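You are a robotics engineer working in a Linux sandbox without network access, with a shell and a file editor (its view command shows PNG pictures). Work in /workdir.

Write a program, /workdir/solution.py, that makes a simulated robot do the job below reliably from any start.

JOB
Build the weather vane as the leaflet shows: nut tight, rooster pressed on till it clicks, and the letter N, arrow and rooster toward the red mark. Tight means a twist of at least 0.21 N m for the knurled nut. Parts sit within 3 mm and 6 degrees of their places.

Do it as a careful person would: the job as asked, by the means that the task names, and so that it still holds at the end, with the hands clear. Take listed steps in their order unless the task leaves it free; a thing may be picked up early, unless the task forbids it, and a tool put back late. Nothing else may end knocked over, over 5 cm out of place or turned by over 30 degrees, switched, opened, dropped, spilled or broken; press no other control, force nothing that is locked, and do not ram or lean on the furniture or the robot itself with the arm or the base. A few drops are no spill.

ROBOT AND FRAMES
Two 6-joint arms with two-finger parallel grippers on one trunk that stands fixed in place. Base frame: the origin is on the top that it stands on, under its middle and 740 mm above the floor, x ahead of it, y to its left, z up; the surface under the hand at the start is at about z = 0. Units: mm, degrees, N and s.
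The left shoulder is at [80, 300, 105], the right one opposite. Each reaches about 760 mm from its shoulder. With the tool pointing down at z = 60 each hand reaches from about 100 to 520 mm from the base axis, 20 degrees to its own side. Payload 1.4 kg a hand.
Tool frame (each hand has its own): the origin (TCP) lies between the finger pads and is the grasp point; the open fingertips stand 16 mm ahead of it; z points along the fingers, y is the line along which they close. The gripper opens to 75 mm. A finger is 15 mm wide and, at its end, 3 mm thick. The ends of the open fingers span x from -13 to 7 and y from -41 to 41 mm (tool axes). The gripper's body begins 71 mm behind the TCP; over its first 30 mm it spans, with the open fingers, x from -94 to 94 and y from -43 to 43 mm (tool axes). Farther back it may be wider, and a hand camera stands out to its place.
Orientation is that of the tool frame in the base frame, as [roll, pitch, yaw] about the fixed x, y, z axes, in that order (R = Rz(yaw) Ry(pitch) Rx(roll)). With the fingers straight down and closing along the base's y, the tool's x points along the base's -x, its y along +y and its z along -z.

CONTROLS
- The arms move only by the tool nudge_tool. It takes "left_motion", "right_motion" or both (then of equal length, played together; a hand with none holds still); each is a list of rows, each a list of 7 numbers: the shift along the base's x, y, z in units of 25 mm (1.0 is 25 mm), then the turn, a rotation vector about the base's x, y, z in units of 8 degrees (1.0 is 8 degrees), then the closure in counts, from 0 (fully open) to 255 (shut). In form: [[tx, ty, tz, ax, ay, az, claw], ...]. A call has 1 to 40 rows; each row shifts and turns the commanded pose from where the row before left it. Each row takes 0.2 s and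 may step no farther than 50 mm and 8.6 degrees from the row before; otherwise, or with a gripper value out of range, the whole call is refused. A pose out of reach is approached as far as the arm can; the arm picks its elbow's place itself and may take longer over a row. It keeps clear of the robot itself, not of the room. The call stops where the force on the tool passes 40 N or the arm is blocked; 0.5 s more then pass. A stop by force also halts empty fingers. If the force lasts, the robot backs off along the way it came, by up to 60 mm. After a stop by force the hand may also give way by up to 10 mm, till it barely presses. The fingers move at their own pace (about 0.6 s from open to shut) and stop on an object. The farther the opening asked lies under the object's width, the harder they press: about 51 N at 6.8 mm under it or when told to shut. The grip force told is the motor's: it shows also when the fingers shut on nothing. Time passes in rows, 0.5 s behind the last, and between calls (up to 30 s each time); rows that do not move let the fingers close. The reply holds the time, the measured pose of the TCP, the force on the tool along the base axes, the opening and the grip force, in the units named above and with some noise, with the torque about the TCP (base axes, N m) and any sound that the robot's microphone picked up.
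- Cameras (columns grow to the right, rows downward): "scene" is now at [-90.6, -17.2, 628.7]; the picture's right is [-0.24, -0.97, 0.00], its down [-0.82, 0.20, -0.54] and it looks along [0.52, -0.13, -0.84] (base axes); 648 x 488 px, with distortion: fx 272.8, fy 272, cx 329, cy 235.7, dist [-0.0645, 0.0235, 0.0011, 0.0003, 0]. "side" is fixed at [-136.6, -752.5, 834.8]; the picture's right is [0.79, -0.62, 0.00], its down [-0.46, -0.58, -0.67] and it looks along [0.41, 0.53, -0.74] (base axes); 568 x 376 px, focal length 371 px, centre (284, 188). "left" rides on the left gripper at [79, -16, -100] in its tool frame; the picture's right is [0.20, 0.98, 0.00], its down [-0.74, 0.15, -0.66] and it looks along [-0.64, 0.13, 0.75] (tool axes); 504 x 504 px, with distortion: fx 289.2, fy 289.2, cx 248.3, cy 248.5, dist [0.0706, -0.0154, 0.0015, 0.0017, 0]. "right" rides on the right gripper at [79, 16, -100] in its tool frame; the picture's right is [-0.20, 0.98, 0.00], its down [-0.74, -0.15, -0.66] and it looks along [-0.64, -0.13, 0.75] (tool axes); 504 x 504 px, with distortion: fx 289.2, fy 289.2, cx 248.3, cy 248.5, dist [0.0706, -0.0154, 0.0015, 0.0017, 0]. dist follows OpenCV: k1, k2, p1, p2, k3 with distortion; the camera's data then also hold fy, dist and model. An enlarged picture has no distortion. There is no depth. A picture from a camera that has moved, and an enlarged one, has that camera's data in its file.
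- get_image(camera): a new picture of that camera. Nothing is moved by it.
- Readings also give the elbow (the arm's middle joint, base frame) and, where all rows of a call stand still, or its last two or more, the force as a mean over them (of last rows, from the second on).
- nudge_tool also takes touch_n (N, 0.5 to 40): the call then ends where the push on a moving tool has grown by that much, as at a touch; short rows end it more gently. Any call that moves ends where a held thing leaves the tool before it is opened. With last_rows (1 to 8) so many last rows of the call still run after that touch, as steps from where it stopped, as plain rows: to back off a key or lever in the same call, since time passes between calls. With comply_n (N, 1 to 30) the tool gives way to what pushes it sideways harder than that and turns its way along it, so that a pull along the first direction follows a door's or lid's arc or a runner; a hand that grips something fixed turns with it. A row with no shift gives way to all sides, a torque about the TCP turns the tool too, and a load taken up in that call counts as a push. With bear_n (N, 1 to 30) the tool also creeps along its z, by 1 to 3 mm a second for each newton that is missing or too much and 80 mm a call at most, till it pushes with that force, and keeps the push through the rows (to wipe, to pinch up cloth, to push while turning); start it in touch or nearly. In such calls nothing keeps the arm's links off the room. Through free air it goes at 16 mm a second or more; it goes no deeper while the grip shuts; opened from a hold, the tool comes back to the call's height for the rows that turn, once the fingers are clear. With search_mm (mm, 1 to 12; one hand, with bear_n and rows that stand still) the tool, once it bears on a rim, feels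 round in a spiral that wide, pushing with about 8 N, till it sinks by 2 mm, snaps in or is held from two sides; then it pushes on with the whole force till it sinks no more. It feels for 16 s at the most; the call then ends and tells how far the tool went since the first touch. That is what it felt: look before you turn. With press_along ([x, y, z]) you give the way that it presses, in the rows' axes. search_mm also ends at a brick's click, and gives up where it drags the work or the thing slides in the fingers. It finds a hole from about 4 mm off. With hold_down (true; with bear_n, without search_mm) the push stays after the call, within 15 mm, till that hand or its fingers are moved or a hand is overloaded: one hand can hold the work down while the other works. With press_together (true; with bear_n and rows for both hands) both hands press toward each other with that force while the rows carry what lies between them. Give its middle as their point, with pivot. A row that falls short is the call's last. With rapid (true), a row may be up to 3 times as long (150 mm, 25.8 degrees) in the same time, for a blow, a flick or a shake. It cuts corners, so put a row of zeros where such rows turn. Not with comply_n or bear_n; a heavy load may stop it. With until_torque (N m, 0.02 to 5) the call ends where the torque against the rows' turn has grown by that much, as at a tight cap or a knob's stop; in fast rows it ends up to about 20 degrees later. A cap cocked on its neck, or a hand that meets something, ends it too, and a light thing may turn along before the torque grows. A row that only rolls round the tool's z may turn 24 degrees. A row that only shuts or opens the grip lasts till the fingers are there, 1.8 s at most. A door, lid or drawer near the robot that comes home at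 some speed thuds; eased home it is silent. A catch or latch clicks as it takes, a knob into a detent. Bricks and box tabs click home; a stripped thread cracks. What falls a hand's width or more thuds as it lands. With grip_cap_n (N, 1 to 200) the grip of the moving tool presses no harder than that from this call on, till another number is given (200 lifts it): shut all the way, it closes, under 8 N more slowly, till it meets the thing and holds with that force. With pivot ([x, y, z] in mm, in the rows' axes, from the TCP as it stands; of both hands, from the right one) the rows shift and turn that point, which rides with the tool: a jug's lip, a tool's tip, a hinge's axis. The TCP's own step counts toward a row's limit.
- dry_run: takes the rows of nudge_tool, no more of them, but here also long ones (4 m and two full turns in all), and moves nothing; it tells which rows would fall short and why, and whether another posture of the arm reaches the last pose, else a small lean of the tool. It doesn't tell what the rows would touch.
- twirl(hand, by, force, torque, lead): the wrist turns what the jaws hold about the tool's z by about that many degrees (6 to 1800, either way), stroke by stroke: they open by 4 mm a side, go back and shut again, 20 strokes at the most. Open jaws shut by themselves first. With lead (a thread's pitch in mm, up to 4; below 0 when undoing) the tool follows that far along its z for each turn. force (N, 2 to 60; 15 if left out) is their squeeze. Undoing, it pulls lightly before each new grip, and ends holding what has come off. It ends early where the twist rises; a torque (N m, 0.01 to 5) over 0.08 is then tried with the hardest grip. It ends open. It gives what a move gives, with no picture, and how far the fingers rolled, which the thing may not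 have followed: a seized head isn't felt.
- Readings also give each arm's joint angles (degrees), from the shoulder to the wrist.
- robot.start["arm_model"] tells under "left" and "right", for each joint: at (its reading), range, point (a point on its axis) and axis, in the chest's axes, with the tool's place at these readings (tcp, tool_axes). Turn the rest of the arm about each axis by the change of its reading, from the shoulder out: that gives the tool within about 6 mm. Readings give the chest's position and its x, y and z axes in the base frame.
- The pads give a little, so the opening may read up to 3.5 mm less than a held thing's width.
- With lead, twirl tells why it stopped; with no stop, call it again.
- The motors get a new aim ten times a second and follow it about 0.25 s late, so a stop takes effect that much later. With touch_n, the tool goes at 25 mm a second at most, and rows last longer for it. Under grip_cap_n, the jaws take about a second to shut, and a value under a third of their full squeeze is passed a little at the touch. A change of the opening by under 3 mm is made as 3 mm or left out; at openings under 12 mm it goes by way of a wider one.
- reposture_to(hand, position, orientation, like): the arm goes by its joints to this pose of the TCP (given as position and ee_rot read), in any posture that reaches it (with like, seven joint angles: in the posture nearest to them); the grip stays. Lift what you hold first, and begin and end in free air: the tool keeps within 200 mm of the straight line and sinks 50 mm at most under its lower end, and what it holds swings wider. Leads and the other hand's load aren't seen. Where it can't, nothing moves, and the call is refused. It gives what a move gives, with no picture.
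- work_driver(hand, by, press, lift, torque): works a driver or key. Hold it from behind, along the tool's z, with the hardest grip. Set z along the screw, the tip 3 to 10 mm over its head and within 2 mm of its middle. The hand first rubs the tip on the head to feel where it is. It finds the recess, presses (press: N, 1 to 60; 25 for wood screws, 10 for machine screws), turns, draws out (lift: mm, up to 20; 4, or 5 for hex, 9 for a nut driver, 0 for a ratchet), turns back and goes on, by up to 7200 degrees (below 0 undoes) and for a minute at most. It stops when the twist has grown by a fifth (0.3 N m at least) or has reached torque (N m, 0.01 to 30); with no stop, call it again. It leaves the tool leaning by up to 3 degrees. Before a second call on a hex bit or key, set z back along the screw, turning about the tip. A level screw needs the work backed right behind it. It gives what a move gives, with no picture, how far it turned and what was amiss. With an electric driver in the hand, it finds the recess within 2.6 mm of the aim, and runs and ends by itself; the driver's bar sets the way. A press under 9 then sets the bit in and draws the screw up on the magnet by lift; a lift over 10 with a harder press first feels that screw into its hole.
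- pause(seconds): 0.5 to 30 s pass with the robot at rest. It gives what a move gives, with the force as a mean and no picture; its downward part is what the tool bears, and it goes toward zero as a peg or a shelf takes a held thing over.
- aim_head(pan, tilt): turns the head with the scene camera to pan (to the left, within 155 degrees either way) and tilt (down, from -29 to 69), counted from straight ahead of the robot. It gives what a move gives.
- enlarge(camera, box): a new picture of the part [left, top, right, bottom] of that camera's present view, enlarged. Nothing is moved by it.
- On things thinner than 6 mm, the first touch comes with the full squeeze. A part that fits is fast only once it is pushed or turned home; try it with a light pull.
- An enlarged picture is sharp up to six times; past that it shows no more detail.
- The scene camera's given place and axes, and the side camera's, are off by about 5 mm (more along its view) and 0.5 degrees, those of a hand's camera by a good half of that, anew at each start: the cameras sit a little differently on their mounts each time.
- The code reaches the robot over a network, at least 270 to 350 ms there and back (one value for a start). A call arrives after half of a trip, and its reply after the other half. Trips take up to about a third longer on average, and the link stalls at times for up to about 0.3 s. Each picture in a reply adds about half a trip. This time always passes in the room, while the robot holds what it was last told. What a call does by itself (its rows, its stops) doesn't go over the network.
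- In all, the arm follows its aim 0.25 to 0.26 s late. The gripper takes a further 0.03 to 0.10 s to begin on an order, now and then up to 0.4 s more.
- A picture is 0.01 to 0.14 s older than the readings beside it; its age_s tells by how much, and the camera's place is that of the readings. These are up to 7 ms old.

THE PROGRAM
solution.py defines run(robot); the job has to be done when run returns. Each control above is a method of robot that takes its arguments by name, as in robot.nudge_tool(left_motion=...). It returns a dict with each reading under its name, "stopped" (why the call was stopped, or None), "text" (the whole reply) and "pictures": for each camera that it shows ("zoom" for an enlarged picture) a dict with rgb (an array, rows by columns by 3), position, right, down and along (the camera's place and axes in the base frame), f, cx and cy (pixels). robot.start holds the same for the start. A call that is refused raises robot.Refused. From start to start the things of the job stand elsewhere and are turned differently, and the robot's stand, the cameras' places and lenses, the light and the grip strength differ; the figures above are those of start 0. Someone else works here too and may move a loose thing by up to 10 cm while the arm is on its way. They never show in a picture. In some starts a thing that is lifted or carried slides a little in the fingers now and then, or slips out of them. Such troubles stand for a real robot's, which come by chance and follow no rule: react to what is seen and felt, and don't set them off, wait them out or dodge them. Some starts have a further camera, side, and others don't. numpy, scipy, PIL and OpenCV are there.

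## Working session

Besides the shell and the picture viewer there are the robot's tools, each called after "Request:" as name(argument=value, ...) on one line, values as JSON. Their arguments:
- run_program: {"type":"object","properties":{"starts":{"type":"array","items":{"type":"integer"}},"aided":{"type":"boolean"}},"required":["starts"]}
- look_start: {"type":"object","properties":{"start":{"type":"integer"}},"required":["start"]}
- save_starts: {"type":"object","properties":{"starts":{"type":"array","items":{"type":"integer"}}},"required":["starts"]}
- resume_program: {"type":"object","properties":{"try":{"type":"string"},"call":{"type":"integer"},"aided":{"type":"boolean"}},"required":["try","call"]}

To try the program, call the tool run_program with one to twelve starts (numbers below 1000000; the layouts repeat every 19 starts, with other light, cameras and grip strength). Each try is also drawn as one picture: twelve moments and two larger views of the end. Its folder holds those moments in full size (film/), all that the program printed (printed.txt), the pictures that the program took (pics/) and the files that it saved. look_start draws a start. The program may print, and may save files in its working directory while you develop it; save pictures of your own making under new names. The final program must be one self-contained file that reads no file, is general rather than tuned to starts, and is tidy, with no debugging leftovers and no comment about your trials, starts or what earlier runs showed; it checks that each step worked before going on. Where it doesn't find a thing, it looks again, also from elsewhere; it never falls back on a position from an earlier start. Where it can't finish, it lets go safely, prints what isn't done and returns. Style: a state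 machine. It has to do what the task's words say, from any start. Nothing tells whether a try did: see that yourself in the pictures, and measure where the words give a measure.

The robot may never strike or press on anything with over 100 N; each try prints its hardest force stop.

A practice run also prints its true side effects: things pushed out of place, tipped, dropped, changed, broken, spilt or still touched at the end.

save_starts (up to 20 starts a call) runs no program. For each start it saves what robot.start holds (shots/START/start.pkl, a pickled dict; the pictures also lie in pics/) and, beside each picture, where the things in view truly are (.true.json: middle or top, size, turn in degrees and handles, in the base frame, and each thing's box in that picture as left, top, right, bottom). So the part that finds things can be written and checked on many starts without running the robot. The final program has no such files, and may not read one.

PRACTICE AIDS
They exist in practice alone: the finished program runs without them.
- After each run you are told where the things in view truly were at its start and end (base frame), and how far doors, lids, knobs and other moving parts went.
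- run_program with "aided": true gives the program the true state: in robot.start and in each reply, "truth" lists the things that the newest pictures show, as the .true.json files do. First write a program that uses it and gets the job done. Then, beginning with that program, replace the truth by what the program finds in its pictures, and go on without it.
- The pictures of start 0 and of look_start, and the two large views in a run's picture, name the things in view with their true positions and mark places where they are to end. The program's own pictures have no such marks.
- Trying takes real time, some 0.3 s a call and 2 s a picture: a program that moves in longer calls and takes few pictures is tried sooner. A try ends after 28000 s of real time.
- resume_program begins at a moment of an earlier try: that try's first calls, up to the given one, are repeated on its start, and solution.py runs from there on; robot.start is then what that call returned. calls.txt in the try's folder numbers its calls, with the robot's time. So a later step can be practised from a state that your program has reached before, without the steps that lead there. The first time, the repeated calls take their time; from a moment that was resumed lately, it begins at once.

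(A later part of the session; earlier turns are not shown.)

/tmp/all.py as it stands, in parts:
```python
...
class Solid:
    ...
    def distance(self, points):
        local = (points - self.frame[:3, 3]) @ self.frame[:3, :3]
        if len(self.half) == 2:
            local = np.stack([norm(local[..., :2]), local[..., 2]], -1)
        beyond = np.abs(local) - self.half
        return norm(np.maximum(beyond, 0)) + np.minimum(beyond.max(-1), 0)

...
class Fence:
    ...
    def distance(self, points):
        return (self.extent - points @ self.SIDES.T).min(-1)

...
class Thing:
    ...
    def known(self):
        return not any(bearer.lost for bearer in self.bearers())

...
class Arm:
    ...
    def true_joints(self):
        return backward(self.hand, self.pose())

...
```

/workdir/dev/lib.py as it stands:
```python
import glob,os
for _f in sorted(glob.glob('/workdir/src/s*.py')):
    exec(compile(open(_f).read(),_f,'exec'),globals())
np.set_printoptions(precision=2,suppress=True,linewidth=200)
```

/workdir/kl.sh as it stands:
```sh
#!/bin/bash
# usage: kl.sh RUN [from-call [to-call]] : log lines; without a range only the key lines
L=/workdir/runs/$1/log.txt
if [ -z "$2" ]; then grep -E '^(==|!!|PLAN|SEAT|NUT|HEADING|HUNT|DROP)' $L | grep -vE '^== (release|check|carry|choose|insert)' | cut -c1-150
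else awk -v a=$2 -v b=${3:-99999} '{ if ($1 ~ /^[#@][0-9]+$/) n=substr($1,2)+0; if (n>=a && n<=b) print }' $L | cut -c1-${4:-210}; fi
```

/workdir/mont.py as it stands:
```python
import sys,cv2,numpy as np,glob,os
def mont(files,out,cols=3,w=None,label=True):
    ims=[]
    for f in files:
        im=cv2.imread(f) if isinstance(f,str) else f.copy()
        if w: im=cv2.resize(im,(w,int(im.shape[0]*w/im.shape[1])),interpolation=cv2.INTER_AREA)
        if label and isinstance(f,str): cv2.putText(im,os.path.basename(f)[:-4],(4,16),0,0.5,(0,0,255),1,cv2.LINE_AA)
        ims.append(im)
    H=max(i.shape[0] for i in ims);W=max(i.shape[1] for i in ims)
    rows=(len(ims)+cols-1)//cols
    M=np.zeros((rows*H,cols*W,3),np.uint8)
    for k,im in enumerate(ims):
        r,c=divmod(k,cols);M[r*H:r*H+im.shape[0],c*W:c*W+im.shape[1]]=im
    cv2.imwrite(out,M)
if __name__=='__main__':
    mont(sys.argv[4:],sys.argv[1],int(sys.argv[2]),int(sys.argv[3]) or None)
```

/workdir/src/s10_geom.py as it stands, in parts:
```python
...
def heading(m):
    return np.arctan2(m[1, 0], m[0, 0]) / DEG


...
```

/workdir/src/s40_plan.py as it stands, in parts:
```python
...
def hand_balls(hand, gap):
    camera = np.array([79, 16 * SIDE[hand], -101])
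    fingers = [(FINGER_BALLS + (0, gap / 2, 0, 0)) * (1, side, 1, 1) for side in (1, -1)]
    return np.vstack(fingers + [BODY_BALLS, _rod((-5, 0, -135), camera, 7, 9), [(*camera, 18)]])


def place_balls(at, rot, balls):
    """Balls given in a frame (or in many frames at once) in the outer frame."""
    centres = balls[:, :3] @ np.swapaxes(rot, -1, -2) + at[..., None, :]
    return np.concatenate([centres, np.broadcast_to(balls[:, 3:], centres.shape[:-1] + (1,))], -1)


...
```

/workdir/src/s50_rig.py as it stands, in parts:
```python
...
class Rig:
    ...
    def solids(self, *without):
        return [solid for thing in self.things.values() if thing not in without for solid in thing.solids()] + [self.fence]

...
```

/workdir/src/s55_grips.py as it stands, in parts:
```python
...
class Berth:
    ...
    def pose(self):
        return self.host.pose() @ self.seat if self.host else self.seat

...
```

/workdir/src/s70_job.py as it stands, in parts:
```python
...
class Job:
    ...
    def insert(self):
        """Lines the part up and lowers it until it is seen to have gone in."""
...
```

```bash
cd /workdir && cat src/s25_parts.py | sed -n 1,127p; ./kl.sh 034_start42 690 730 170
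```

```text
# ---------------------------------------------------------------- the kit, the room and the hand

def outline(text):
    return np.array(text.split(), float).reshape(-1, 2)


LETTER_OUTLINES = {
    "S": outline("""-14.5 13.7 -14.5 10.3 -7 4.7 8.4 4.5 15.2 11.8 11.8 22.7 -5.8 29.1 -7 32.9 -3.1 36.5 4.1 36.5 10.5 32.4
        13.6 33.6 14.2 36.9 6.6 42.4 -6 42.5 -13.6 35.4 -10.3 24.1 6.7 18.2 8.4 13.7 4.8 10 -4.1 10.1 -11.1 15.1"""),
    "N": outline("-15 5.7 -12 4.3 -9 5.7 -9 30.3 9.6 5.5 12 4.3 15 5.7 15 40.9 12 42.3 9 40.9 9 16.3 -9.6 41.1 -12 42.3 -15 40.9"),
    "W": outline("""-11.8 4.7 -6.2 4.7 0 21.7 6.2 4.7 11.8 4.7 20.2 40.6 17.5 42.6 14.2 41.9 8.4 17.4 2.8 32.4 -2.8 32.4
        -8.4 17.4 -14.2 41.9 -17.5 42.6 -20.2 40.6"""),
    "E": outline("""-13.2 7.6 -11.7 6.1 13.4 6.1 14.8 9.1 13.4 12.1 -7.2 12.1 -7.2 21.6 9.2 21.6 10.5 24.6 9.2 27.6 -7.2 27.6
        -7.2 37.1 13.4 37.1 14.8 40.1 13.4 43.1 -11.7 43.1 -13.2 41.6""")}
ROOSTER_BODY = outline("""-5.6 23.1 10.2 23.1 25.3 33.1 31.3 48.1 30.5 49.2 33.3 79.6 42.7 81.2 32.1 85.5 28.5 90.3
    20.5 89.2 9.6 56.3 -10.4 53.9 -20.8 76.6 -29.2 84.5 -36.4 75.9 -35.2 56 -22.4 39 -19.5 32.2""")
ROOSTER_TAIL = outline("""-20.7 76.3 -34.9 93.5 -49.7 90.7 -59.5 76.9 -57.4 73.4 -53.4 72.4 -44.8 83.9 -37.6 84.4
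    -31.2 76.3 -34.4 75.1 -41.8 79.3 -44.3 78.7 -54.9 68.2 -58.5 53.6 -55.2 50.8 -51.3 51.2 -47.6 64.4 -41.8 70.2
    -33.4 64.5 -33.1 61.5 -41.6 63.3 -43.2 62 -50.2 51.5 -50.3 38.5 -46.5 36.8 -42.5 38.4 -42.4 49 -38.5 54.7
    -28.8 51.7""")
ROOSTER_COMB = outline("18.5 86.4 15.5 96.3 22.1 91.8 23.4 100.4 28.2 89.7 33 97.4 32.3 86.5")
ROOSTER_LEG = outline("-5.4 22.4 -6.7 15.3 -4.9 4.1 -0.8 4 -2.8 15 -1 23.7")
ROOSTER_WATTLE = outline("30.6 70.8 34.1 68.1 37.4 73.3 32.3 78")
RED_MARK = outline("41 20.2 41 -20.2 81.8 0")
SHEET = pose(rx(62))
SLOTS = {"mast": shift(80, 45, 43.3), "rooster": shift(-50, 45, 26), "S": shift(-90, -45, 26), "N": shift(-30, -45, 26),
         "W": shift(30, -45, 26), "E": shift(90, -45, 26)}


def square(side):
    return rectangle(side, side)


def tenon(shape, length, width, depth, chamfer, colour):
    return shape.loft([(rectangle(length - 2 * chamfer, width - 2 * chamfer), -depth),
                       (rectangle(length, width), chamfer - depth), (rectangle(length, width), 0)], colour)


def base_shape():
    shape = Shape(2).box(169.4, 129.5, 0, 14, WOOD).box(69.6, 69.6, 14, 19, BLACK).box(25.6, 25.6, 19, 55.5, BLACK)
    for x, y in square(2):
        shape.lathe([(4.2, 14), (4.2, 15.4)], STEEL, shift(72.5 * x, 52.3 * y), False)
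        shape.lathe([(4.5, 19), (4.5, 20.2)], STEEL, shift(26.2 * x, 26.2 * y), False)
    return shape.mark(square(15.6), 55.5, BLACK).mark(RED_MARK, 14, RED)


def holder_shape():
    shape = Shape(2).box(249.4, 149.8, 0, 8, WOOD)
    for name, slot in SLOTS.items():
        length, width = {"mast": (29, 29), "rooster": (32, 24)}.get(name, (28, 24))
        shape.box(length, width, 8, slot[2, 3], WOOD, *slot[:2, 3])
    return shape.mark(square(14.3), 0, WOOD, SLOTS["mast"])


def mast_shape():
    shape = tenon(Shape(1.5), 11.6, 11.6, 32.2, 2, STEEL).lathe([(14, 0), (14, 5.2)], STEEL)
    shape.loft([(square(11.5), 5.2), (square(11.5), 126), (square(8.2), 128.3)], STEEL)
    return shape.lathe([(3.75, 128.3), (3.75, 146.6)], STEEL).lathe([(3.05, 146.6), (3.05, 173.7), (1.45, 176)], STEEL)


def cross_shape():
    shape = Shape(1.5).box(24.8, 24.8, 0, 24, BLACK).mark(square(13.3), 24, BLACK)
    for turn in (pose(rz(angle)) for angle in range(0, 360, 90)):
        shape.box(64, 7.7, 0.3, 7.6, BLACK, 44.4, frame=turn).box(17.6, 13.6, 0, 18, BLACK, 85.2, frame=turn)
        shape.mark(rectangle(14.8, 10.8, 85.2), 18, BLACK, turn)
    return shape


def letter_shape(name):
    shape = tenon(Shape(1), 10, 6, 13, 1.2, BRASS).box(29.8, 6.6, 0, 4.9, BRASS)
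    return shape.prism(LETTER_OUTLINES[name], -2.95, 2.95, BRASS, UPRIGHT)


def arrow_shape():
    shape = Shape(1.5).lathe([(10.85, 0), (10.85, 31.8)], BLACK).box(21.8, 13.6, 31.8, 46, BLACK)
    for ends in ((-64.8, -10.4), (10.4, 92.6)):
        shape.lathe([(3.8, x) for x in ends], BLACK, pose(ry(90), 24 * UP))
    shape.mark(rectangle(16.5, 8.3), 46, BLACK).prism(outline("92.6 8.2 135.5 24.1 92.6 40"), -3.7, 3.7, BLACK, UPRIGHT)
    tail = outline("-64.8 27.5 -77.8 43 -122 43 -106 24.1 -122 5.2 -77.8 5.2 -64.8 20.7")
    return shape.prism(tail, -2, 2, BLACK, UPRIGHT)


def rooster_shape():
    shape = tenon(Shape(1.5), 14, 6, 12, 1.2, COPPER).box(25.9, 7.2, 0, 4, COPPER)
    for plate, half, colour in ((ROOSTER_BODY, 3.95, COPPER), (ROOSTER_TAIL, 2.45, COPPER), (ROOSTER_LEG, 2.45, COPPER),
                                (ROOSTER_LEG + (10, 0), 2.45, COPPER), (ROOSTER_COMB, 1.85, RED), (ROOSTER_WATTLE, 1.85, RED)):
        shape.prism(plate, -half, half, colour, UPRIGHT)
    return shape


def finger_shape(gap):
    """The blades of both fingers, in the tool frame."""
    shape = Shape(1.5)
    for side in (1, -1):
        sections = []
        for z, near, far, back, thick in ((-46, 10.9, -47.5, 4, 26), (-20.2, 8.1, -31.7, 10, 5.7), (15, 4.7, -6.4, 5.9, 2.5)):
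            corners = np.array([(far, 0), (near, 0), (back, thick), (far + 1, thick)]) + (0, gap / 2)
            sections.append(((corners * (1, side))[::side], z))
        shape.loft(sections, BLACK)
    shape.sharp = shape.sharp[shape.sharp[:, 2] > -35]
    return shape


def hand_faces(hand, gap):
    """A slightly generous hull of the hand and its camera, which hides things from other cameras."""
    shape = Shape(100).box(108, 92, -105, -66, BLACK, -42).box(72, 72, -215, -105, BLACK, -44)
    shape.box(34, 34, -118, -84, BLACK, 79, 16 * SIDE[hand]).box(80, 22, -140, -112, BLACK, 28, 8 * SIDE[hand])
    for side in (1, -1):
        shape.loft([(rectangle(108, 28, -42, side * (gap / 2 + 13)), -66), (rectangle(62, 27, -19, side * (gap / 2 + 13)), -45),
                    (rectangle(43, 7, -12, side * (gap / 2 + 3)), -19), (rectangle(15, 4, -1, side * (gap / 2 + 1.6)), 16)], BLACK)
    return shape.faces


ARM_FACES = (Shape(100).box(95, 95, -60, 310, BLACK).faces, Shape(100).box(95, 85, -45, 280, BLACK, -48).faces,
             Shape(100).box(125, 75, -110, 20, BLACK, 30).faces)
SHAPES = {
    "base": base_shape(), "holder": holder_shape(), "mast": mast_shape(), "cross": cross_shape(),
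    "sleeve": Shape(1, True).lathe([(14, 0), (14, 25)], BLACK).bore(9.3, 25, BLACK),
    "large ball": Shape(1, True).ball(28, 50.2, COPPER).bore(9.25, 50.2, COPPER),
    "small ball": Shape(1, True).ball(20, 31.8, COPPER).bore(9.15, 31.8, COPPER),
    "nut": Shape(1, True).lathe([(15.35, 0), (15.35, 14)], BRASS).bore(4.2, 14, BRASS),
    "arrow": arrow_shape(), "rooster": rooster_shape(), **{name: letter_shape(name) for name in LETTER_OUTLINES},
    "can": Shape(50).box(250, 160, 0, 205, GREEN, 20).box(270, 40, 0, 305, GREEN, 20).box(220, 50, 20, 305, GREEN, -205),
    "leaflet": Shape(50).box(430, 305, -20, 5, WOOD, 0, 148, SHEET),
    "stand": Shape(2).box(70, 60, 0, 10, WOOD).lathe([(3, 10), (3, 32)], STEEL)}


 @690 E found 0.93 n501 off[ 0.8 0.1 0.7 -1.8 0.1 0.3] sd[2.2 2.7 2.9 3. 3. 3. ] cpu0.1
HUNT sure True [ 243. -247.7 9.8] up [ 0.46 -0.89 -0.04] low -0.3
== choose E call 690 t1330 real1153
== pick E call 690 t1330 real1153
PLAN E right tilt 0 w 42.3 cost 7.3 turn 0 skew 0 -> None aloft [393. 49. 177.]
#691 t1340.5 r n6 d[ 17.7 67.7 -47.3 -25.7 6.6 -0.8] c70 -> p[228.9, -211.7, 90.9] F[-0.9, -0.4, 1.4] M[-0.02, 0.09, 0.0] gap54.8/0 
 @692 holder found 0.87 n134 off[ 0.1 -0.7 -1.2 -0.1 -0.4 -0.3] sd[1.5 1.5 1.7 0.3 0.3 0.3] cpu0.1
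 @692 E found 0.92 n552 off[ 0.1 -0.1 0.4 1.2 0.2 -0.3] sd[0.5 0.6 1.3 1. 0.8 0.4] cpu0.0
#693 t1342.9 r n5 d[ -2.3 -9.6 -32.4 -1.5 0.2 0.1] c70 -> p[226.5, -222.3, 59.6] F[1.0, 1.8, 1.0] M[-0.02, 0.02, 0.01] gap54.8/0 
 @694 holder found 0.91 n132 off[-1. -0.4 -1.2 -0.1 0. -0.1] sd[0.6 0.7 1.3 0.3 0.3 0.2] cpu0.0
 @694 E found 0.90 n519 off[-0.2 -0.4 0.3 0.2 -0.1 0.1] sd[0.3 0.4 0.9 0.6 0.5 0.2] cpu0.0
#695 t1345.3 r n5 d[ -1.3 -7.1 -23.8 -0.4 -0.1 0.1] c70 -> p[225.6, -230.2, 36.0] F[-0.5, 0.1, 0.5] M[-0.03, 0.03, 0.0] gap54.8/0 
#696 t1346.3 r n1 d[ 0.8 1.8 -0. 0.3 0. 0.3] c70 -> p[226.7, -228.9, 35.3] F[1.5, 0.6, 0.3] M[0.02, 0.01, 0.0] gap54.8/0 
#697 t1347.8 r n1 d[0. 0. 0. 0. 0. 0.] c255 {'grip_cap_n': 200} -> p[226.1, -230.9, 37.0] F[0.79, 0.46, 0.81] M[0.0, 0.01, -0.04] gap0.0/40 
#698 t1349.2 r n1 d[0. 0. 0. 0. 0. 0.] c70 -> p[227.0, -229.4, 35.4] F[1.06, 0.76, 0.37] M[-0.04, 0.01, 0.03] gap54.0/0 
!! TROUBLE pick E call 698 Trouble('the fingers missed the E')
== recover E call 698 t1349 real1163
#699 t1350.2 r n1 d[ 0.6 -1. -0.6 -0.3 -0.2 0.6] c70 -> p[227.3, -229.9, 34.0] F[0.5, 0.9, -0.4] M[-0.03, 0.04, -0.02] gap54.0/0 
#700 t1351.2 l n1 d[-1.1 -0.3 -0.3 -0. 0. 0.4] c0 -> p[255.2, 464.1, 302.8] F[0.7, 1.7, 2.2] M[0.04, -0.04, -0.02] gap74.8/0 
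== choose E call 700 t1351 real1164
== pick E call 700 t1351 real1164
PLAN E right tilt 0 w 42.3 cost 9.7 turn 0 skew 0 -> None aloft [393. 49. 177.]
#701 t1355.4 r n6 d[ 5.6 23.1 65.8 -0. 0. -0. ] c70 -> p[234.0, -205.7, 99.8] F[-0.8, -1.0, -1.3] M[0.04, -0.08, 0.02] gap54.0/0 
#702 t1356.4 r n1 d[-2. -2.1 -3.5 0.3 0.4 -1.3] c70 -> p[231.2, -207.9, 97.2] F[0.3, 1.1, 1.3] M[-0.02, 0.02, 0.02] gap54.0/0 
 @703 holder found 0.52 n134 off[-0.7 -3.1 -2.5 -0. -0.3 0.6] sd[0.7 0.7 1.3 0.3 0.3 0.2] cpu0.0
 @703 holder found 0.89 n134 off[ 2.9 -0.3 -0.1 -0. -1.1 1. ] sd[4. 3.8 2.1 1.1 1.8 3.7] cpu0.0
 @703 E found 0.76 n552 off[-0. -2.6 0.4 0.7 -0.4 0.7] sd[0.6 0.6 1.1 0.5 0.4 0.2] cpu0.0
 @703 E found 0.89 n553 off[-0. -2.8 0.2 4.3 -1.3 1.3] sd[4. 3.8 1.9 1.2 1.8 3.7] cpu0.1
#704 t1359.2 r n6 d[ -2.5 -12.3 -41.1 -3.8 1.5 -2. ] c70 -> p[228.7, -220.5, 57.2] F[-1.5, 0.2, 1.5] M[-0.02, 0.04, -0.05] gap54.0/0 
 @705 holder found 0.85 n126 off[-0.1 0.5 -0.8 -0.2 0.3 -0.2] sd[0.7 0.8 1.3 0.3 0.3 0.3] cpu0.0
 @705 E found 0.89 n513 off[-0.4 -0. 1.1 1. -0.1 -0.1] sd[0.4 0.5 1. 0.7 0.6 0.3] cpu0.0
#706 t1361.6 r n5 d[ -2.3 -8.7 -23.3 -1.2 0.5 0.4] c70 -> p[225.2, -228.7, 34.6] F[-1.1, 4.6, 9.1] M[0.84, -0.67, 0.31] gap53.7/0 
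#707 t1362.6 r n1 d[ 2.4 0.9 -0.9 0. -0.1 -0.1] c70 -> p[225.9, -229.2, 35.7] F[-3.5, 0.5, 10.7] M[0.96, -0.85, 0.38] gap53.7/0 
#708 t1363.6 r n1 d[ 1.7 1.4 -2. 0.4 -0.7 -0.2] c70 -> p[226.2, -229.1, 35.5] F[-4.3, 1.2, 13.1] M[1.23, -0.95, 0.42] gap53.7/0 
#709 t1364.6 r n1 d[ 1.4 1.3 -1.8 0.6 -0.5 -0.2] c70 -> p[226.1, -228.4, 34.8] F[-5.0, 2.7, 13.3] M[1.23, -1.05, 0.61] gap53.5/0 
#710 t1365.7 r n1 d[ 1.5 0.6 -1.1 -0.1 -0.9 0.1] c70 -> p[226.4, -228.2, 34.3] F[-3.4, 1.5, 14.9] M[1.33, -1.02, 0.48] gap53.5/0 
#711 t1367.1 r n1 d[0. 0. 0. 0. 0. 0.] c255 {'grip_cap_n': 200} -> p[228.6, -233.6, 35.7] F[-1.12, 0.6, 10.39] M[0.15, -0.09, -0.05] gap0.0/41 
#712 t1368.5 r n1 d[0. 0. 0. 0. 0. 0.] c70 -> p[230.7, -228.3, 29.7] F[-0.37, -0.09, 2.52] M[0.12, -0.08, 0.03] gap54.0/0 
!! TROUBLE pick E call 712 Trouble('the fingers missed the E')
== recover E call 712 t1368 real1177
#713 t1369.8 r n2 d[ 3.1 -0.5 -4. -0.3 -1.5 -0.1] c70 -> p[232.8, -228.5, 26.5] F[-0.8, 0.0, 3.0] M[0.13, -0.15, 0.06] gap54.0/0 
#714 t1370.8 l n1 d[-0.9 0.1 0.1 0. 0. 0.3] c0 -> p[255.1, 464.0, 302.6] F[-0.1, 0.0, 0.0] M[-0.01, 0.01, -0.02] gap74.8/0 
== choose E call 714 t1371 real1179
== pick E call 714 t1371 real1179
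#715 t1375.7 r n7 d[ 4.9 18.6 89. -0. 0. -0. ] c70 -> p[242.0, -207.5, 111.7] F[0.1, -1.2, -1.2] M[-0.02, -0.02, 0.01] gap54.0/0 
#716 t1381.0 r n22 d[ 2.9 -248.6 179.1 41.5 -58.3 -97.7] c0 -> p[244.2, -456.3, 289.1] F[-0.9, -0.4, -0.1] M[0.01, -0.01, -0.02] gap75.1/0 
PLAN E left tilt 27 w 42.3 cost 8.8 turn 0 skew 0 -> None aloft [273. -59. 189.]
#717 t1386.6 l n24 d[ -29.6 -677.3 -175. 11.5 13.1 -148.6] c70 -> p[223.8, -214.7, 129.6] F[2.4, -5.4, 0.7] M[0.04, -0.03, 0.01] gap54.0/0 
 @718 holder found 0.08 n124 off[ 0.7 1.7 1.3 1.5 1.4 -0.1] sd[1.8 1.6 1.8 0.4 0.4 0.4] cpu0.0
 @718 holder found 0.13 n121 off[-7.4 1.5 3.8 1.4 5.1 -1.7] sd[4.4 2.4 4.1 1.1 3.7 2. ] cpu0.0
 @718 E found 0.27 n519 off[-1.8 -0.6 -0.7 0.6 -0.8 1.1] sd[1.7 1.6 1.9 0.6 0.4 0.5] cpu0.1
 @718 E found 0.56 n489 off[ 5.2 -2.4 8.5 -4.9 -9.4 2.1] sd[4.3 2.4 4.1 1.2 3.7 2. ] cpu0.1
#719 t1389.8 l n8 d[ 7.4 -26.4 -61.3 -5. 1.5 -9.8] c70 -> p[233.0, -239.1, 67.6] F[-1.4, 3.9, -0.4] M[-0.02, 0.02, 0.01] gap54.0/0 
 @720 holder found 0.13 n124 off[ 2.8 1.2 -0.9 0.6 -0.2 0.1] sd[1.7 1.4 1.6 0.4 0.4 0.4] cpu0.0
 @720 holder found 0.31 n123 off[ 1.5 0.5 6.3 -1.5 7.8 0.1] sd[4.3 2. 4.1 1.1 3.8 1.6] cpu0.0
 @720 E found 0.50 n426 off[-0.8 -1.6 2. -2.9 -1.6 -1. ] sd[1.1 1. 1.6 0.7 0.5 0.4] cpu0.1
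 @720 E found 0.67 n423 off[-0.7 -1.8 1.8 -8.2 -5.2 -1.7] sd[4.1 1.7 4.1 1.3 3.8 1.6] cpu0.1
#721 t1392.3 l n5 d[ -5.9 -9.6 -25.9 -6.2 5.2 -4.4] c70 -> p[226.7, -249.3, 40.9] F[-0.7, 1.8, -0.2] M[0.01, -0.02, 0.0] gap54.0/0 
#722 t1393.8 l n1 d[0. 0. 0. 0. 0. 0.] c255 {'grip_cap_n': 200} -> p[226.1, -249.3, 39.9] F[0.65, -1.31, 0.3] M[0.03, -0.02, 0.02] gap0.0/39 
#723 t1395.2 l n1 d[0. 0. 0. 0. 0. 0.] c70 -> p[226.4, -250.2, 41.1] F[-0.66, 1.07, 0.11] M[0.0, 0.02, 0.02] gap54.0/0 
!! TROUBLE pick E call 723 Trouble('the fingers missed the E')
== recover E call 723 t1395 real1195
#724 t1396.2 r n1 d[-0.7 -0.1 -1.5 -0.1 0. 0. ] c0 -> p[243.0, -455.8, 288.1] F[1.5, 0.1, 2.1] M[0.0, 0.01, -0.08] gap75.1/0 
#725 t1397.2 l n1 d[-0.9 -1.7 -0.8 0. -0.2 0.2] c70 -> p[225.6, -250.3, 40.4] F[-1.2, 1.3, -0.4] M[0.03, 0.0, -0.01] gap54.0/0 
== choose E call 725 t1397 real1196
== pick E call 725 t1397 real1196
#726 t1400.9 l n6 d[28. 42.1 58.5 0.2 -0.4 0. ] c70 -> p[253.3, -209.7, 96.5] F[-3.1, 4.6, -2.1] M[0.0, -0.03, -0.02] gap54.0/0 
#727 t1407.5 l n29 d[ 4. 674. 207.3 -4.6 -0.9 161.2] c0 -> p[259.1, 465.2, 306.2] F[0.3, 0.1, 2.1] M[-0.01, 0.0, -0.02] gap75.1/0 
PLAN E right tilt -60 w 28.0 cost 4.7 turn 0 skew 0 -> holder rest [ 306. -137. 44.]
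#728 t1411.3 r n14 d[ -57.8 228. -115.7 14.1 5.9 9. ] c119 -> p[186.7, -228.5, 172.8] F[0.5, 0.8, 0.5] M[-0.04, -0.01, -0.05] gap40.0/0 
 @729 holder found 0.15 n79 off[-0.3 -2.6 0. -0. 1. 0. ] sd[1.8 1.7 1.9 0.4 0.4 0.4] cpu0.0
 @729 holder found 0.25 n112 off[-10.2 2.7 6. -1.2 6.1 -1.5] sd[4.3 2.4 4.2 1.4 3.7 1.7] cpu0.0
 @729 E found 0.90 n445 off[-1.8 -3.4 3.1 -1.6 -3.7 -3.5] sd[2.1 1.7 2.2 0.5 0.6 0.6] cpu0.0
 @729 E found 0.93 n431 off[-2.1 -3.5 3.4 -2. -4.6 -4.7] sd[4.4 2.4 4.3 1.4 3.7 1.8] cpu0.1
#730 t1415.7 r n14 d[ 13.4 0.4 -130.6 -5.2 2.9 -3. ] c119 -> p[199.1, -228.1, 43.7] F[-0.5, 0.9, 0.7] M[-0.04, -0.04, -0.03] gap40.0/0 
```

```bash
cd /workdir && ls runs/034_start42/ov | tr '\n' ' ' | cut -c1-1500; R=runs/034_start42/ov; python3 mont.py v/a.png 4 330 $R/0355.jpg $R/0357.jpg $R/0573.jpg $R/0577.jpg $R/0690.jpg $(ls $R/069[3-7].jpg $R/070[0-9].jpg | head -3)
```

```text
0005.jpg 0006.jpg 0007.jpg 0008.jpg 0009.jpg 0010.jpg 0011.jpg 0012.jpg 0013.jpg 0016.jpg 0017.jpg 0018.jpg 0019.jpg 0022.jpg 0023.jpg 0024.jpg 0025.jpg 0030.jpg 0031.jpg 0032.jpg 0033.jpg 0034.jpg 0037.jpg 0038.jpg 0039.jpg 0042.jpg 0043.jpg 0044.jpg 0045.jpg 0048.jpg 0049.jpg 0050.jpg 0051.jpg 0052.jpg 0056.jpg 0057.jpg 0058.jpg 0063.jpg 0064.jpg 0067.jpg 0068.jpg 0070.jpg 0072.jpg 0074.jpg 0076.jpg 0079.jpg 0080.jpg 0083.jpg 0085.jpg 0087.jpg 0091.jpg 0093.jpg 0095.jpg 0100.jpg 0112.jpg 0114.jpg 0118.jpg 0120.jpg 0122.jpg 0123.jpg 0125.jpg 0127.jpg 0137.jpg 0139.jpg 0141.jpg 0142.jpg 0144.jpg 0146.jpg 0152.jpg 0156.jpg 0157.jpg 0161.jpg 0162.jpg 0164.jpg 0165.jpg 0167.jpg 0168.jpg 0172.jpg 0176.jpg 0178.jpg 0183.jpg 0195.jpg 0197.jpg 0198.jpg 0200.jpg 0202.jpg 0207.jpg 0212.jpg 0213.jpg 0215.jpg 0216.jpg 0218.jpg 0219.jpg 0223.jpg 0224.jpg 0228.jpg 0230.jpg 0234.jpg 0238.jpg 0239.jpg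 0242.jpg 0243.jpg 0247.jpg 0248.jpg 0250.jpg 0251.jpg 0255.jpg 0259.jpg 0266.jpg 0268.jpg 0269.jpg 0271.jpg 0273.jpg 0278.jpg 0290.jpg 0292.jpg 0293.jpg 0295.jpg 0297.jpg 0302.jpg 0306.jpg 0307.jpg 0311.jpg 0312.jpg 0315.jpg 0316.jpg 0319.jpg 0320.jpg 0322.jpg 0323.jpg 0327.jpg 0331.jpg 0333.jpg 0338.jpg 0347.jpg 0349.jpg 0351.jpg 0352.jpg 0355.jpg 0357.jpg 0365.jpg 0370.jpg 0373.jpg 0375.jpg 0376.jpg 0379.jpg 0381.jpg 0385.jpg 0389.jpg 0391.jpg 0396.jpg 0401.jpg 0402.jpg 0406.jpg 0407.jpg 0410.jpg 0411.jpg 0413.jpg 0414.jpg 0418.jpg 0423.jpg 0425.jpg 0427.jpg 0431.jpg 0435.jpg 0436.jpg 0440.j
```

View /workdir/v/a.png

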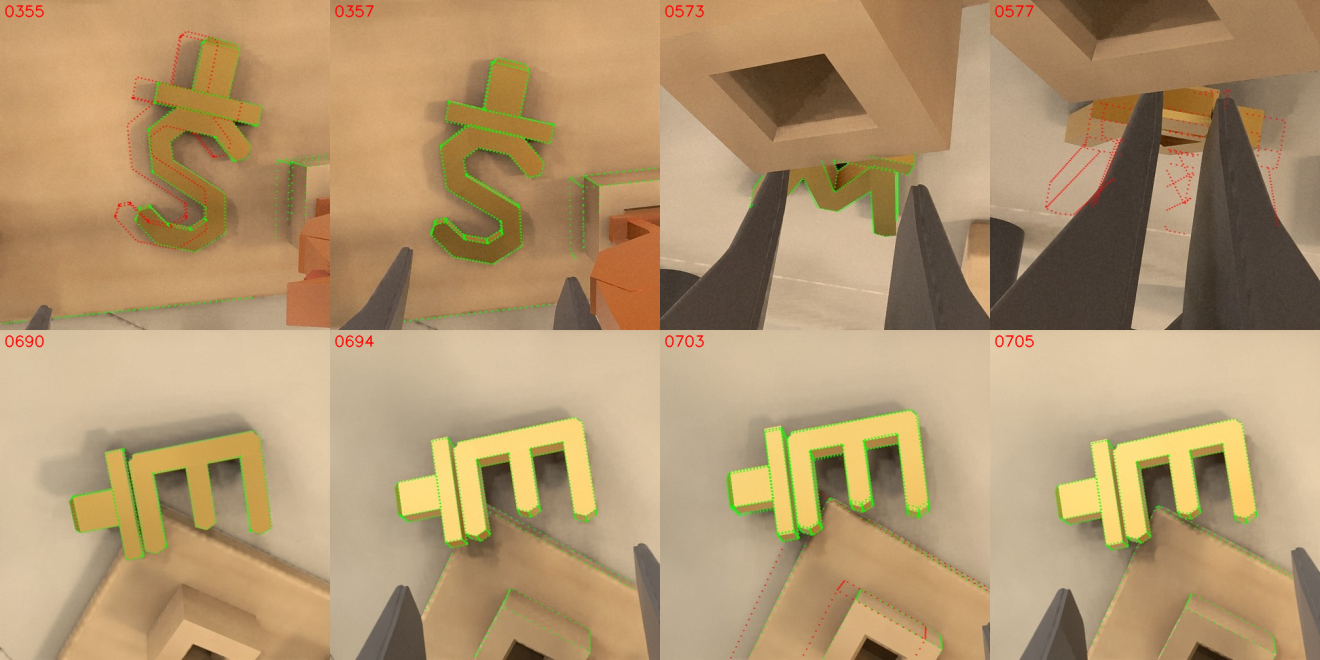

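```bash
cd /workdir && ls runs/034_start42/ck_07* runs/034_start42/film | tr '\n' ' '; cat > /tmp/a.py <<'E'
import sys;sys.path.insert(0,'/workdir/dev')
from harness import *
import lib
job,name,n=pickle.load(open('/workdir/runs/034_start42/ck_0712_recover_E.pkl','rb'))
rig=job.rig;arm=rig.arms['right']
print('joints',arm.joints,'true',arm.true_joints());print(arm.pose().round(2))
for n,t in rig.things.items():
    if t.known(): print(n,t.pose()[:3,3].round(),round(heading(t.pose())))
b=hand_balls('right',54);B=place_balls(arm.pose()[:3,3],arm.pose()[:3,:3],b)
for n,t in rig.things.items():
    for s in t.solids():
        d=s.distance(B[:,:3])-B[:,3]
        if d.min()<15: print(n,d.min().round(1),B[d.argmin()].round(),b[d.argmin()].round())
E
python3 /tmp/a.py; cat src/s40_plan.py | head -75
```

```text
runs/034_start42/ck_0700_choose_E.pkl runs/034_start42/ck_0712_recover_E.pkl runs/034_start42/ck_0714_choose_E.pkl runs/034_start42/ck_0723_recover_E.pkl runs/034_start42/ck_0725_choose_E.pkl runs/034_start42/ck_0739_insert_E.pkl  runs/034_start42/film: 00_0s.png 01_34s.png 02_93s.png 03_156s.png 04_233s.png 05_391s.png 06_611s.png 07_759s.png 08_939s.png 09_957s.png 10_1249s.png 11_1483s.png joints [ 40.18  13.57 121.31  66.24 -13.36  23.28] true [ 42.26  13.29 122.08  64.69 -13.99  24.98]
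[[  -0.33   -0.94   -0.08  231.55]
 [  -0.85    0.33   -0.4  -222.8 ]
 [   0.41   -0.06   -0.91   26.62]
 [   0.      0.      0.      1.  ]]
base [ 392. -293.    0.] -89
holder [225. -94.   0.] -57
mast [ 392. -293.   56.] -90
cross [ 392. -293.  135.] -89
sleeve [ 392. -294.   61.] -90
large ball [ 393. -294.   83.] -90
small ball [ 113. -512.    0.] 0
nut [ 341. -798.    0.] 0
arrow [ 513. -169.   -0.] -114
rooster [235. -27.  27.] -58
S [ 390. -208.  154.] -89
N [ 394. -378.  153.] -89
W [ 477. -291.  153.] 1
E [ 242. -250.    9.] 71
can [755.  10.   0.] -80
leaflet [ 636. -593.    0.] -88
stand [440. -50.   0.] 15
holder 5.1 [ 207. -206.   15.    2.] [-10.  30.   6.   2.]
holder -5.9 [ 300. -142.   50.   12.] [-82. -39. -60.  12.]
holder 11.0 [ 211. -169.   43.   10.] [-32.  36. -35.  10.]
holder 5.3 [ 209. -191.   27.    5.] [-19.  32. -11.   5.]
E 8.5 [ 257. -241.   18.    2.] [  4. -29.  13.   2.]
E 8.9 [ 257. -241.   18.    2.] [  4. -29.  13.   2.]
E 2.0 [ 202. -221.   14.    2.] [ 4. 29. 13.  2.]
# ---------------------------------------------------------------- clearance and paths

def _rod(a, b, radius, count):
    return [(*p, radius) for p in np.linspace(a, b, count)]


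def _finger_balls():
    """Balls (x, y beyond the pad, z, radius) that fill one finger."""
    balls = []
    for z, near, far, thick in ((13, 5.5, -8, 4), (6, 6.5, -13, 5), (-2, 7.5, -18, 7), (-11, 8, -24, 10), (-22, 9, -32, 14),
                                (-35, 10, -42, 19), (-48, 10, -58, 24), (-60, 10, -94, 24)):
        r = thick / 2
        balls += _rod((near - r, r, z), (far + r, r, z), r, int(np.ceil((near - far) / max(thick * 0.8, 5))))
    return np.array(balls)


FINGER_BALLS = _finger_balls()
BODY_BALLS = np.array([(x, y, -84, 15) for x in np.linspace(-80, -8, 5) for y in np.linspace(-30, 30, 4)]
                      + _rod((-44, 0, -115), (-44, 0, -170), 33, 4) + [(-85, 0, -110, 20)]
                      + _rod((-89, -36, -76), (-89, 36, -76), 7, 7))
ARM_BALLS = (np.array(_rod((0, 0, 60), (0, 0, 264), 44, 6)),
             np.array(_rod((-45, 0, 30), (-60, 0, 245), 40, 7)),
             np.array([(0, 0, -30, 38), (45, 0, -74, 36), (70, 0, -74, 30)]))


@functools.lru_cache
def hand_balls(hand, gap):
    camera = np.array([79, 16 * SIDE[hand], -101])
    fingers = [(FINGER_BALLS + (0, gap / 2, 0, 0)) * (1, side, 1, 1) for side in (1, -1)]
    return np.vstack(fingers + [BODY_BALLS, _rod((-5, 0, -135), camera, 7, 9), [(*camera, 18)]])


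def place_balls(at, rot, balls):
    """Balls given in a frame (or in many frames at once) in the outer frame."""
    centres = balls[:, :3] @ np.swapaxes(rot, -1, -2) + at[..., None, :]
    return np.concatenate([centres, np.broadcast_to(balls[:, 3:], centres.shape[:-1] + (1,))], -1)


def gaps(these, those):
    """The distances between two sets of balls."""
    a, b = these[..., :3], those[..., :3]
    squares = dot(a, a)[..., None] + dot(b, b)[..., None, :] - 2 * a @ np.swapaxes(b, -1, -2)
    return np.sqrt(np.maximum(squares, 0)) - these[..., 3:] - those[..., None, :, 3]


def as_balls(points, radius):
    return np.c_[points, np.full(len(points), radius)]


# the robot's fixed parts, with the distance that it keeps from them by itself
STAND = [post(146, 0, 33), post(80, 0, 600, -10), block(120, 120, 540, 720, -90)] + [
    solid for x, y, _ in SHOULDER.values()
    for solid in (post(134, 0, 155, x + 5, y), block(104, 225, 0, 52, x, y))]


COARSE_HAND = np.array([(-44, 0, -85, 72), (-44, 0, -150, 40), (-15, 0, -25, 58), (70, 0, -104, 32), (25, 0, -120, 22)])


class Space:
    """The room as one arm meets it, with what its hand holds; the other arm may take any of the given postures.

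    The other hand is given a wide berth, unless its fingers' gap is told.
    """

    def __init__(self, hand, gap, solids, postures=(), load=np.zeros((0, 4)), floor=0, other_gap=None):
        self.hand, self.gap, self.load, self.floor, self.solids = hand, gap, load, floor, list(solids) + STAND
        other = HANDS[hand == "right"]
        bodies = [balls + (0, 0, 0, 10) for balls in (*ARM_BALLS, COARSE_HAND)]
        if other_gap is not None:
            bodies[-1] = hand_balls(other, round(other_gap)) + (0, 0, 0, 3)
        self.other = np.vstack([np.zeros((0, 4))] + [
            place_balls(*link, balls) for joints in postures for link, balls in zip(links(other, joints), bodies)])

    def clearance(self, joints, gap=None, tips=1, floor=None):
        """The least distance to anything, for each set of joint angles; that of the fingertips counts tips times."""
```

```bash
cd /workdir && ./kl.sh 034_start42 730 783 165 | grep -v '^ @.*holder' | head -90
```

```text
#730 t1415.7 r n14 d[ 13.4 0.4 -130.6 -5.2 2.9 -3. ] c119 -> p[199.1, -228.1, 43.7] F[-0.5, 0.9, 0.7] M[-0.04, -0.04, -0.03] gap40.0/0 
 @731 E found 0.93 n377 off[-0.9 -2. 1.9 -0.1 -0.3 -0.5] sd[1.5 1.3 1.8 0.5 0.4 0.5] cpu0.1
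#732 t1418.4 r n5 d[ 10.9 -7.4 -24.7 -0.5 0.6 -0.1] c119 -> p[209.8, -235.1, 18.6] F[-1.6, -0.8, -1.5] M[-0.01, -0.04, 0.02] gap40.0/0 
#733 t1419.6 r n1 d[0. 0. 0. 0. 0. 0.] c255 {'grip_cap_n': 200} -> p[210.1, -234.9, 18.5] F[-0.06, 1.14, 0.48] M[-0.05, 0.01, 0.03] gap26.2/53 
#734 t1422.0 r n7 d[ 1.1 0.4 15.5 -0.2 -0.3 -0.2] c255 -> p[210.8, -234.9, 33.8] F[0.2, -0.3, -1.4] M[-0.03, -0.03, 0.0] gap26.2/53 
== carry E call 734 t1422 real1211
 @735 E found 0.94 n326 off[-0.2 -0.6 0.5 -0.1 -0.3 -0. ] sd[0.9 0.7 1.4 1.5 0.7 0.7] cpu0.1
LOAD True [ 0.49 0.72 -0.14 -0.01 0.38 0.13]
PLAN E right tilt -60 w 28.0 cost 1.3 turn 0 skew None -> holder rest [ 306. -137. 44.]
#736 t1425.1 r n6 d[-25.1 18.5 55.5 -0.1 -0.1 -0. ] c255 -> p[185.8, -215.8, 89.1] F[0.4, -1.5, -1.6] M[0.06, 0.0, -0.01] gap26.2/54 
#737 t1434.0 r n40 d[ 86.1 78.7 39.6 -144.1 8.4 134.1] c255 -> p[271.4, -137.5, 127.9] F[-0.4, -0.8, -1.3] M[0.05, -0.03, -0.03] gap26.2/54 
#738 t1435.4 r n3 d[ 24.3 -5.6 -15.2 0. 0. 0.1] c255 -> p[295.8, -143.3, 112.4] F[-0.8, 2.9, -0.4] M[0.0, -0.03, 0.0] gap26.2/53 
#739 t1440.8 l n22 d[ 73.2 -495.5 -158.8 -3.4 3.8 -144.7] c0 -> p[330.4, -30.9, 147.9] F[-2.5, 0.6, -0.7] M[-0.02, 0.0, -0.01] gap75.1/0 
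== insert E call 739 t1441 real1226
 @740 E found 0.93 n212 off[-2.7 -0.7 -0.7 -0.2 0.9 -0.5] sd[2. 1.8 2.2 0.5 0.5 0.5] cpu0.0
 @741 E found 0.92 n326 off[ 0. -0. 0.1 0.1 -0. 0.2] sd[0.2 0.2 0.9 0.2 0.3 0.3] cpu0.0
OFF E [ 13.97 -19.46 24.1 -0.27 0.29 -6.33] grip [ 0.01 0.09 -0. 0.28 -0.01 -0.12]
#742 t1443.9 r n4 d[18.7 10.9 -5. -0.1 -0.2 6.5] c255 -> p[310.6, -132.4, 108.7] F[-0.8, 0.9, 0.5] M[-0.01, 0.01, -0.03] gap26.2/53 
#743 t1445.1 r n2 d[ 4.7 2.3 -1.1 0.1 0.1 0.9] c255 -> p[311.9, -129.7, 107.5] F[0.5, 1.5, -1.0] M[-0.02, -0.01, 0.0] gap26.2/53 right hand out of reach, approached 
#744 t1446.1 r n1 d[ 3.4 -0.4 0.1 -0.2 0.1 0.5] c255 -> p[312.3, -129.3, 107.8] F[0.3, -1.6, -0.6] M[0.01, -0.01, 0.0] gap26.2/53 right hand out of reach, approached
 @745 E found 0.94 n255 off[-0.7 -0.1 -1.1 -0.1 -0.5 -0.1] sd[0.9 0.9 1.5 0.3 0.3 0.3] cpu0.1
 @746 E found 0.93 n326 off[ 0.1 -0. 0.1 0.1 -0. 0. ] sd[0.2 0.2 0.9 0.2 0.2 0.2] cpu0.0
OFF E [-3.3 -5.12 20.13 -0.24 0.12 -0.59] grip [-0.01 0.01 0.05 0.08 -0.03 -0.07]
#747 t1448.6 r n1 d[ 3.1 -3.8 -0.3 -0.1 -0.2 0.6] c255 -> p[312.4, -129.2, 107.8] F[0.5, -0.6, -0.9] M[0.01, 0.0, -0.05] gap26.2/53 right hand out of reach, approach
#748 t1449.7 r n1 d[ 3.6 -1.1 0.1 -0.1 -0. 0.7] c255 -> p[312.4, -129.2, 107.9] F[-0.3, -0.8, -0.4] M[0.03, -0.03, -0.03] gap26.2/53 right hand out of reach, approac
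#749 t1450.7 r n1 d[ 3.6 -1.1 -0. -0.1 -0. 0.7] c255 -> p[312.4, -129.2, 107.9] F[-0.8, 0.4, -0.4] M[-0.05, 0.04, 0.0] gap26.2/53 right hand out of reach, approached
 @750 E found 0.93 n262 off[-0.1 0.2 -0.7 -0.1 -0.3 -0.1] sd[0.4 0.5 1.2 0.3 0.2 0.2] cpu0.0
 @751 E found 0.95 n328 off[ 0.1 -0. 0.2 0. 0. -0. ] sd[0.1 0.1 0.8 0.2 0.2 0.2] cpu0.0
OFF E [-3.33 -5.06 20.15 -0.22 0.11 -0.72] grip [-0.03 -0.03 0.08 -0.02 -0.05 -0.06]
#752 t1453.2 r n1 d[ 3. -3.8 -0.4 -0.1 -0.2 0.7] c255 -> p[312.1, -130.0, 108.0] F[-0.5, 0.4, 0.1] M[-0.05, -0.06, 0.0] gap26.2/53 right hand out of reach, approache
#753 t1454.2 r n1 d[ 3.9 -0.3 -0.2 0. -0.1 0.8] c255 -> p[312.0, -129.9, 108.1] F[-0.3, 0.7, 0.2] M[0.01, 0.01, 0.03] gap26.2/53 right hand out of reach, approached 
#754 t1455.2 r n1 d[ 4. -0.4 -0.3 0. -0.1 0.8] c255 -> p[312.0, -129.9, 108.1] F[-1.3, -0.1, -0.2] M[0.0, 0.01, 0.01] gap26.2/53 right hand out of reach, approached 
 @755 E found 0.94 n261 off[ 0.1 0. -0.7 -0.1 -0.2 -0. ] sd[0.4 0.5 1.1 0.2 0.2 0.2] cpu0.0
 @756 E found 0.95 n327 off[ 0. -0. 0.1 0. -0. -0. ] sd[0.1 0.1 0.8 0.2 0.2 0.2] cpu0.0
OFF E [-2.46 -5.26 19.79 -0.26 -0.04 -0.76] grip [-0.05 -0.05 0.1 -0.08 -0.05 -0.05]
#757 t1457.6 r n1 d[ 3.3 -3.1 -0. 0. -0.3 0.8] c255 -> p[312.0, -130.0, 108.0] F[0.0, 0.1, 0.2] M[-0.05, -0.03, -0.03] gap26.2/53 right hand out of reach, approached
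#758 t1458.6 r n1 d[ 3.8 -0.4 -0.1 0.1 -0.1 0.8] c255 -> p[312.0, -130.0, 108.0] F[0.4, 0.3, 0.3] M[0.0, 0.03, 0.01] gap26.2/53 right hand out of reach, approached a
#759 t1459.7 r n1 d[ 3.8 -0.4 -0.1 0.1 -0.1 0.8] c255 -> p[311.9, -129.6, 106.8] F[-0.3, -0.5, 0.2] M[0.0, -0.02, -0.02] gap26.2/53 right hand out of reach, approach
 @760 E found 0.95 n265 off[ 0. 0.5 -0.8 -0. -0.2 -0.1] sd[0.4 0.5 1.1 0.2 0.2 0.2] cpu0.0
 @761 E found 0.95 n327 off[ 0. -0. 0.1 0. -0. -0. ] sd[0.1 0.1 0.8 0.2 0.2 0.2] cpu0.0
OFF E [-2.57 -5.23 19.35 -0.32 -0.22 -0.78] grip [-0.05 -0.07 0.11 -0.12 -0.05 -0.05]
#762 t1462.0 r n1 d[ 3.2 -3.3 0.4 0.2 -0.3 0.8] c255 -> p[311.9, -129.5, 106.9] F[-0.1, 0.2, -0.5] M[-0.02, 0.0, -0.03] gap26.2/53 right hand out of reach, approache
#763 t1463.1 r n1 d[ 3.8 -0.6 0.9 0.2 -0.2 0.8] c255 -> p[311.2, -128.9, 107.0] F[-0.7, -0.4, -0.2] M[0.0, -0.02, 0.01] gap26.2/52 right hand out of reach, approache
#764 t1464.1 r n1 d[ 4.5 -1.2 0.8 0.1 -0.2 0.8] c255 -> p[311.7, -128.0, 108.1] F[0.3, -1.9, -1.1] M[-0.05, 0.02, 0.02] gap26.2/53 right hand out of reach, approache
 @765 E found 0.91 n231 off[ 0.6 0.5 -0.6 -0. -0.2 -0.1] sd[0.3 0.5 1.1 0.2 0.2 0.2] cpu0.0
 @766 E found 0.94 n327 off[ 0. -0. 0.1 0. -0. -0. ] sd[0.1 0.1 0.8 0.2 0.2 0.2] cpu0.0
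OFF E [-3.65 -5.11 20.48 -0.31 -0.07 -0.79] grip [-0.05 -0.08 0.12 -0.14 -0.05 -0.05]
#767 t1466.7 r n2 d[ 2.9 -4.3 -0.7 0.1 -0.3 0.8] c255 -> p[311.2, -129.5, 108.4] F[0.0, 2.3, -0.2] M[-0.03, -0.02, -0.01] gap26.2/53 
#768 t1467.7 r n1 d[ 3.9 -0.1 -0.7 -0.1 -0.1 0.8] c255 -> p[311.2, -129.5, 108.4] F[-0.5, 1.9, -0.2] M[-0.03, 0.03, -0.03] gap26.2/53 right hand out of reach, approa
#769 t1468.7 r n1 d[ 3.9 -0.1 -0.7 -0.1 -0.1 0.8] c255 -> p[311.0, -129.5, 107.6] F[0.5, 0.8, -0.1] M[-0.06, 0.0, 0.03] gap26.2/53 right hand out of reach, approache
#770 t1470.1 r n7 d[ 5.1 -0. -22. -0. -0.1 0.8] c255 {'touch_n': 15} -> p[311.2, -128.9, 106.8] F[-1.6, -1.1, -0.8] M[0.0, 0.01, 0.0] gap26.2/53 right hand out of re
 @771 E found 0.93 n260 off[-0. -0.1 -0.6 -0. -0.2 0. ] sd[0.4 0.5 1.1 0.2 0.2 0.2] cpu0.0
 @772 E found 0.95 n327 off[ 0. -0. 0.1 0. -0. -0. ] sd[0.1 0.1 0.8 0.2 0.2 0.2] cpu0.0
OFF E [-2.62 -5.37 18.81 -0.32 0. -0.82] grip [-0.06 -0.09 0.12 -0.17 -0.05 -0.05]
#773 t1472.7 r n2 d[0.6 2.7 0.1 0. 0.1 0. ] c255 -> p[312.1, -125.6, 106.5] F[1.1, -1.9, 0.2] M[-0.03, -0.01, 0.04] gap26.2/53 
 @774 E found 0.91 n226 off[-0.2 0.3 -0.5 -0. -0.2 -0. ] sd[0.4 0.5 1.1 0.2 0.2 0.2] cpu0.0
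 @775 E found 0.93 n327 off[ 0. -0. 0.1 0. -0. -0. ] sd[0.1 0.1 0.8 0.2 0.2 0.2] cpu0.0
OFF E [-5.7 -5.12 18.74 -0.33 0.11 -0.8 ] grip [-0.03 -0.09 0.09 -0.19 -0.05 -0.05]
#776 t1475.4 r n2 d[ 2.7 -6.2 1. -0.1 -0.3 0.8] c255 -> p[311.8, -127.1, 106.5] F[0.2, 1.2, -0.8] M[-0.03, -0.02, -0.01] gap26.2/53 right hand out of reach, approach
#777 t1476.4 r n1 d[ 3.3 -2.2 1.2 -0.1 -0.2 0.9] c255 -> p[311.6, -127.1, 106.9] F[-0.3, -0.1, -0.7] M[-0.04, -0.01, -0.02] gap26.2/53 right hand out of reach, appro
#778 t1477.4 r n1 d[ 3.5 -2.2 0.8 -0.1 -0.2 0.9] c255 -> p[311.6, -127.1, 107.0] F[0.1, -0.1, -0.5] M[-0.01, -0.03, -0.03] gap26.2/52 right hand out of reach, approa
 @779 E found 0.92 n260 off[-0.3 0. -0.8 -0. -0.1 -0. ] sd[0.4 0.5 1.1 0.2 0.2 0.2] cpu0.0
 @780 E found 0.93 n327 off[ 0. -0. 0.1 0. -0. -0. ] sd[0.1 0.1 0.8 0.2 0.2 0.2] cpu0.0
OFF E [-4.41 -5.46 19.17 -0.3 0.15 -0.85] grip [-0.03 -0.1 0.09 -0.21 -0.06 -0.05]
#781 t1480.1 r n2 d[ 3.2 -4.9 0.6 -0.1 -0.3 0.9] c255 -> p[310.2, -129.4, 108.4] F[1.3, 1.0, -1.0] M[-0.02, -0.01, -0.02] gap26.2/53 
#782 t1481.1 r n2 d[ 5. -0.1 -0.6 -0.3 -0.1 0.9] c255 -> p[310.2, -129.4, 108.4] F[0.1, 0.8, -1.4] M[0.0, 0.01, 0.0] gap26.2/53 right hand out of reach, approached a
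#783 t1482.4 r n2 d[ 5. -0.1 -0.6 -0.3 -0.1 0.9] c255 -> p[309.8, -128.6, 107.7] F[0.4, -0.7, -0.2] M[0.01, 0.03, 0.0] gap26.2/53 
!! TROUBLE insert E call 783 Trouble('something is in the way of the right hand')
Traceback (most recent call last):
 File "/workdir/dev/harness.py", line 70, in g
 try: nxt=f(self)
 ~^^^^^^
 File "/workdir/src/s70_job.py", line 161, in insert
 line_up(rig, leg, self.cameras, berth.entry + 4, aside)
 ~~~~~~~^^^^^^^^^^^^^^^^^^^^^^^^^^^^^^^^^^^^^^^^^^^^^^^^
 File "/workdir/src/s60_skills.py", line 151, in line_up
 rig.settle(arm, goal_of(leg, rise + 3 * (norm(at[:2] - aside) > 3), aside), tries=3)
 ~~~~~~~~~~^^^^^^^^^^^^^^^^^^^^^^^^^^^^^^^^^^^^^^^^^^^^^^^^^^^^^^^^^^^^^^^^^^^^^^^^^^
 File "/workdir/src/s50_rig.py", line 88, in settle
 raise Trouble(f"something is in the way of the {arm.hand} hand")
lib.Trouble: something is in the way of the right hand

During handling of the above exception, another exception occurred:

Traceback (most recent call last):
 File "/workdir/dev/harness.py", line 129, in devrun
 try: job.run(getattr(job,name))
 ~~~~~~~^^^^^^^^^^^^^^^^^^^
 File "/workdir/src/s70_job.py", line 21, in run
 state = state()
```

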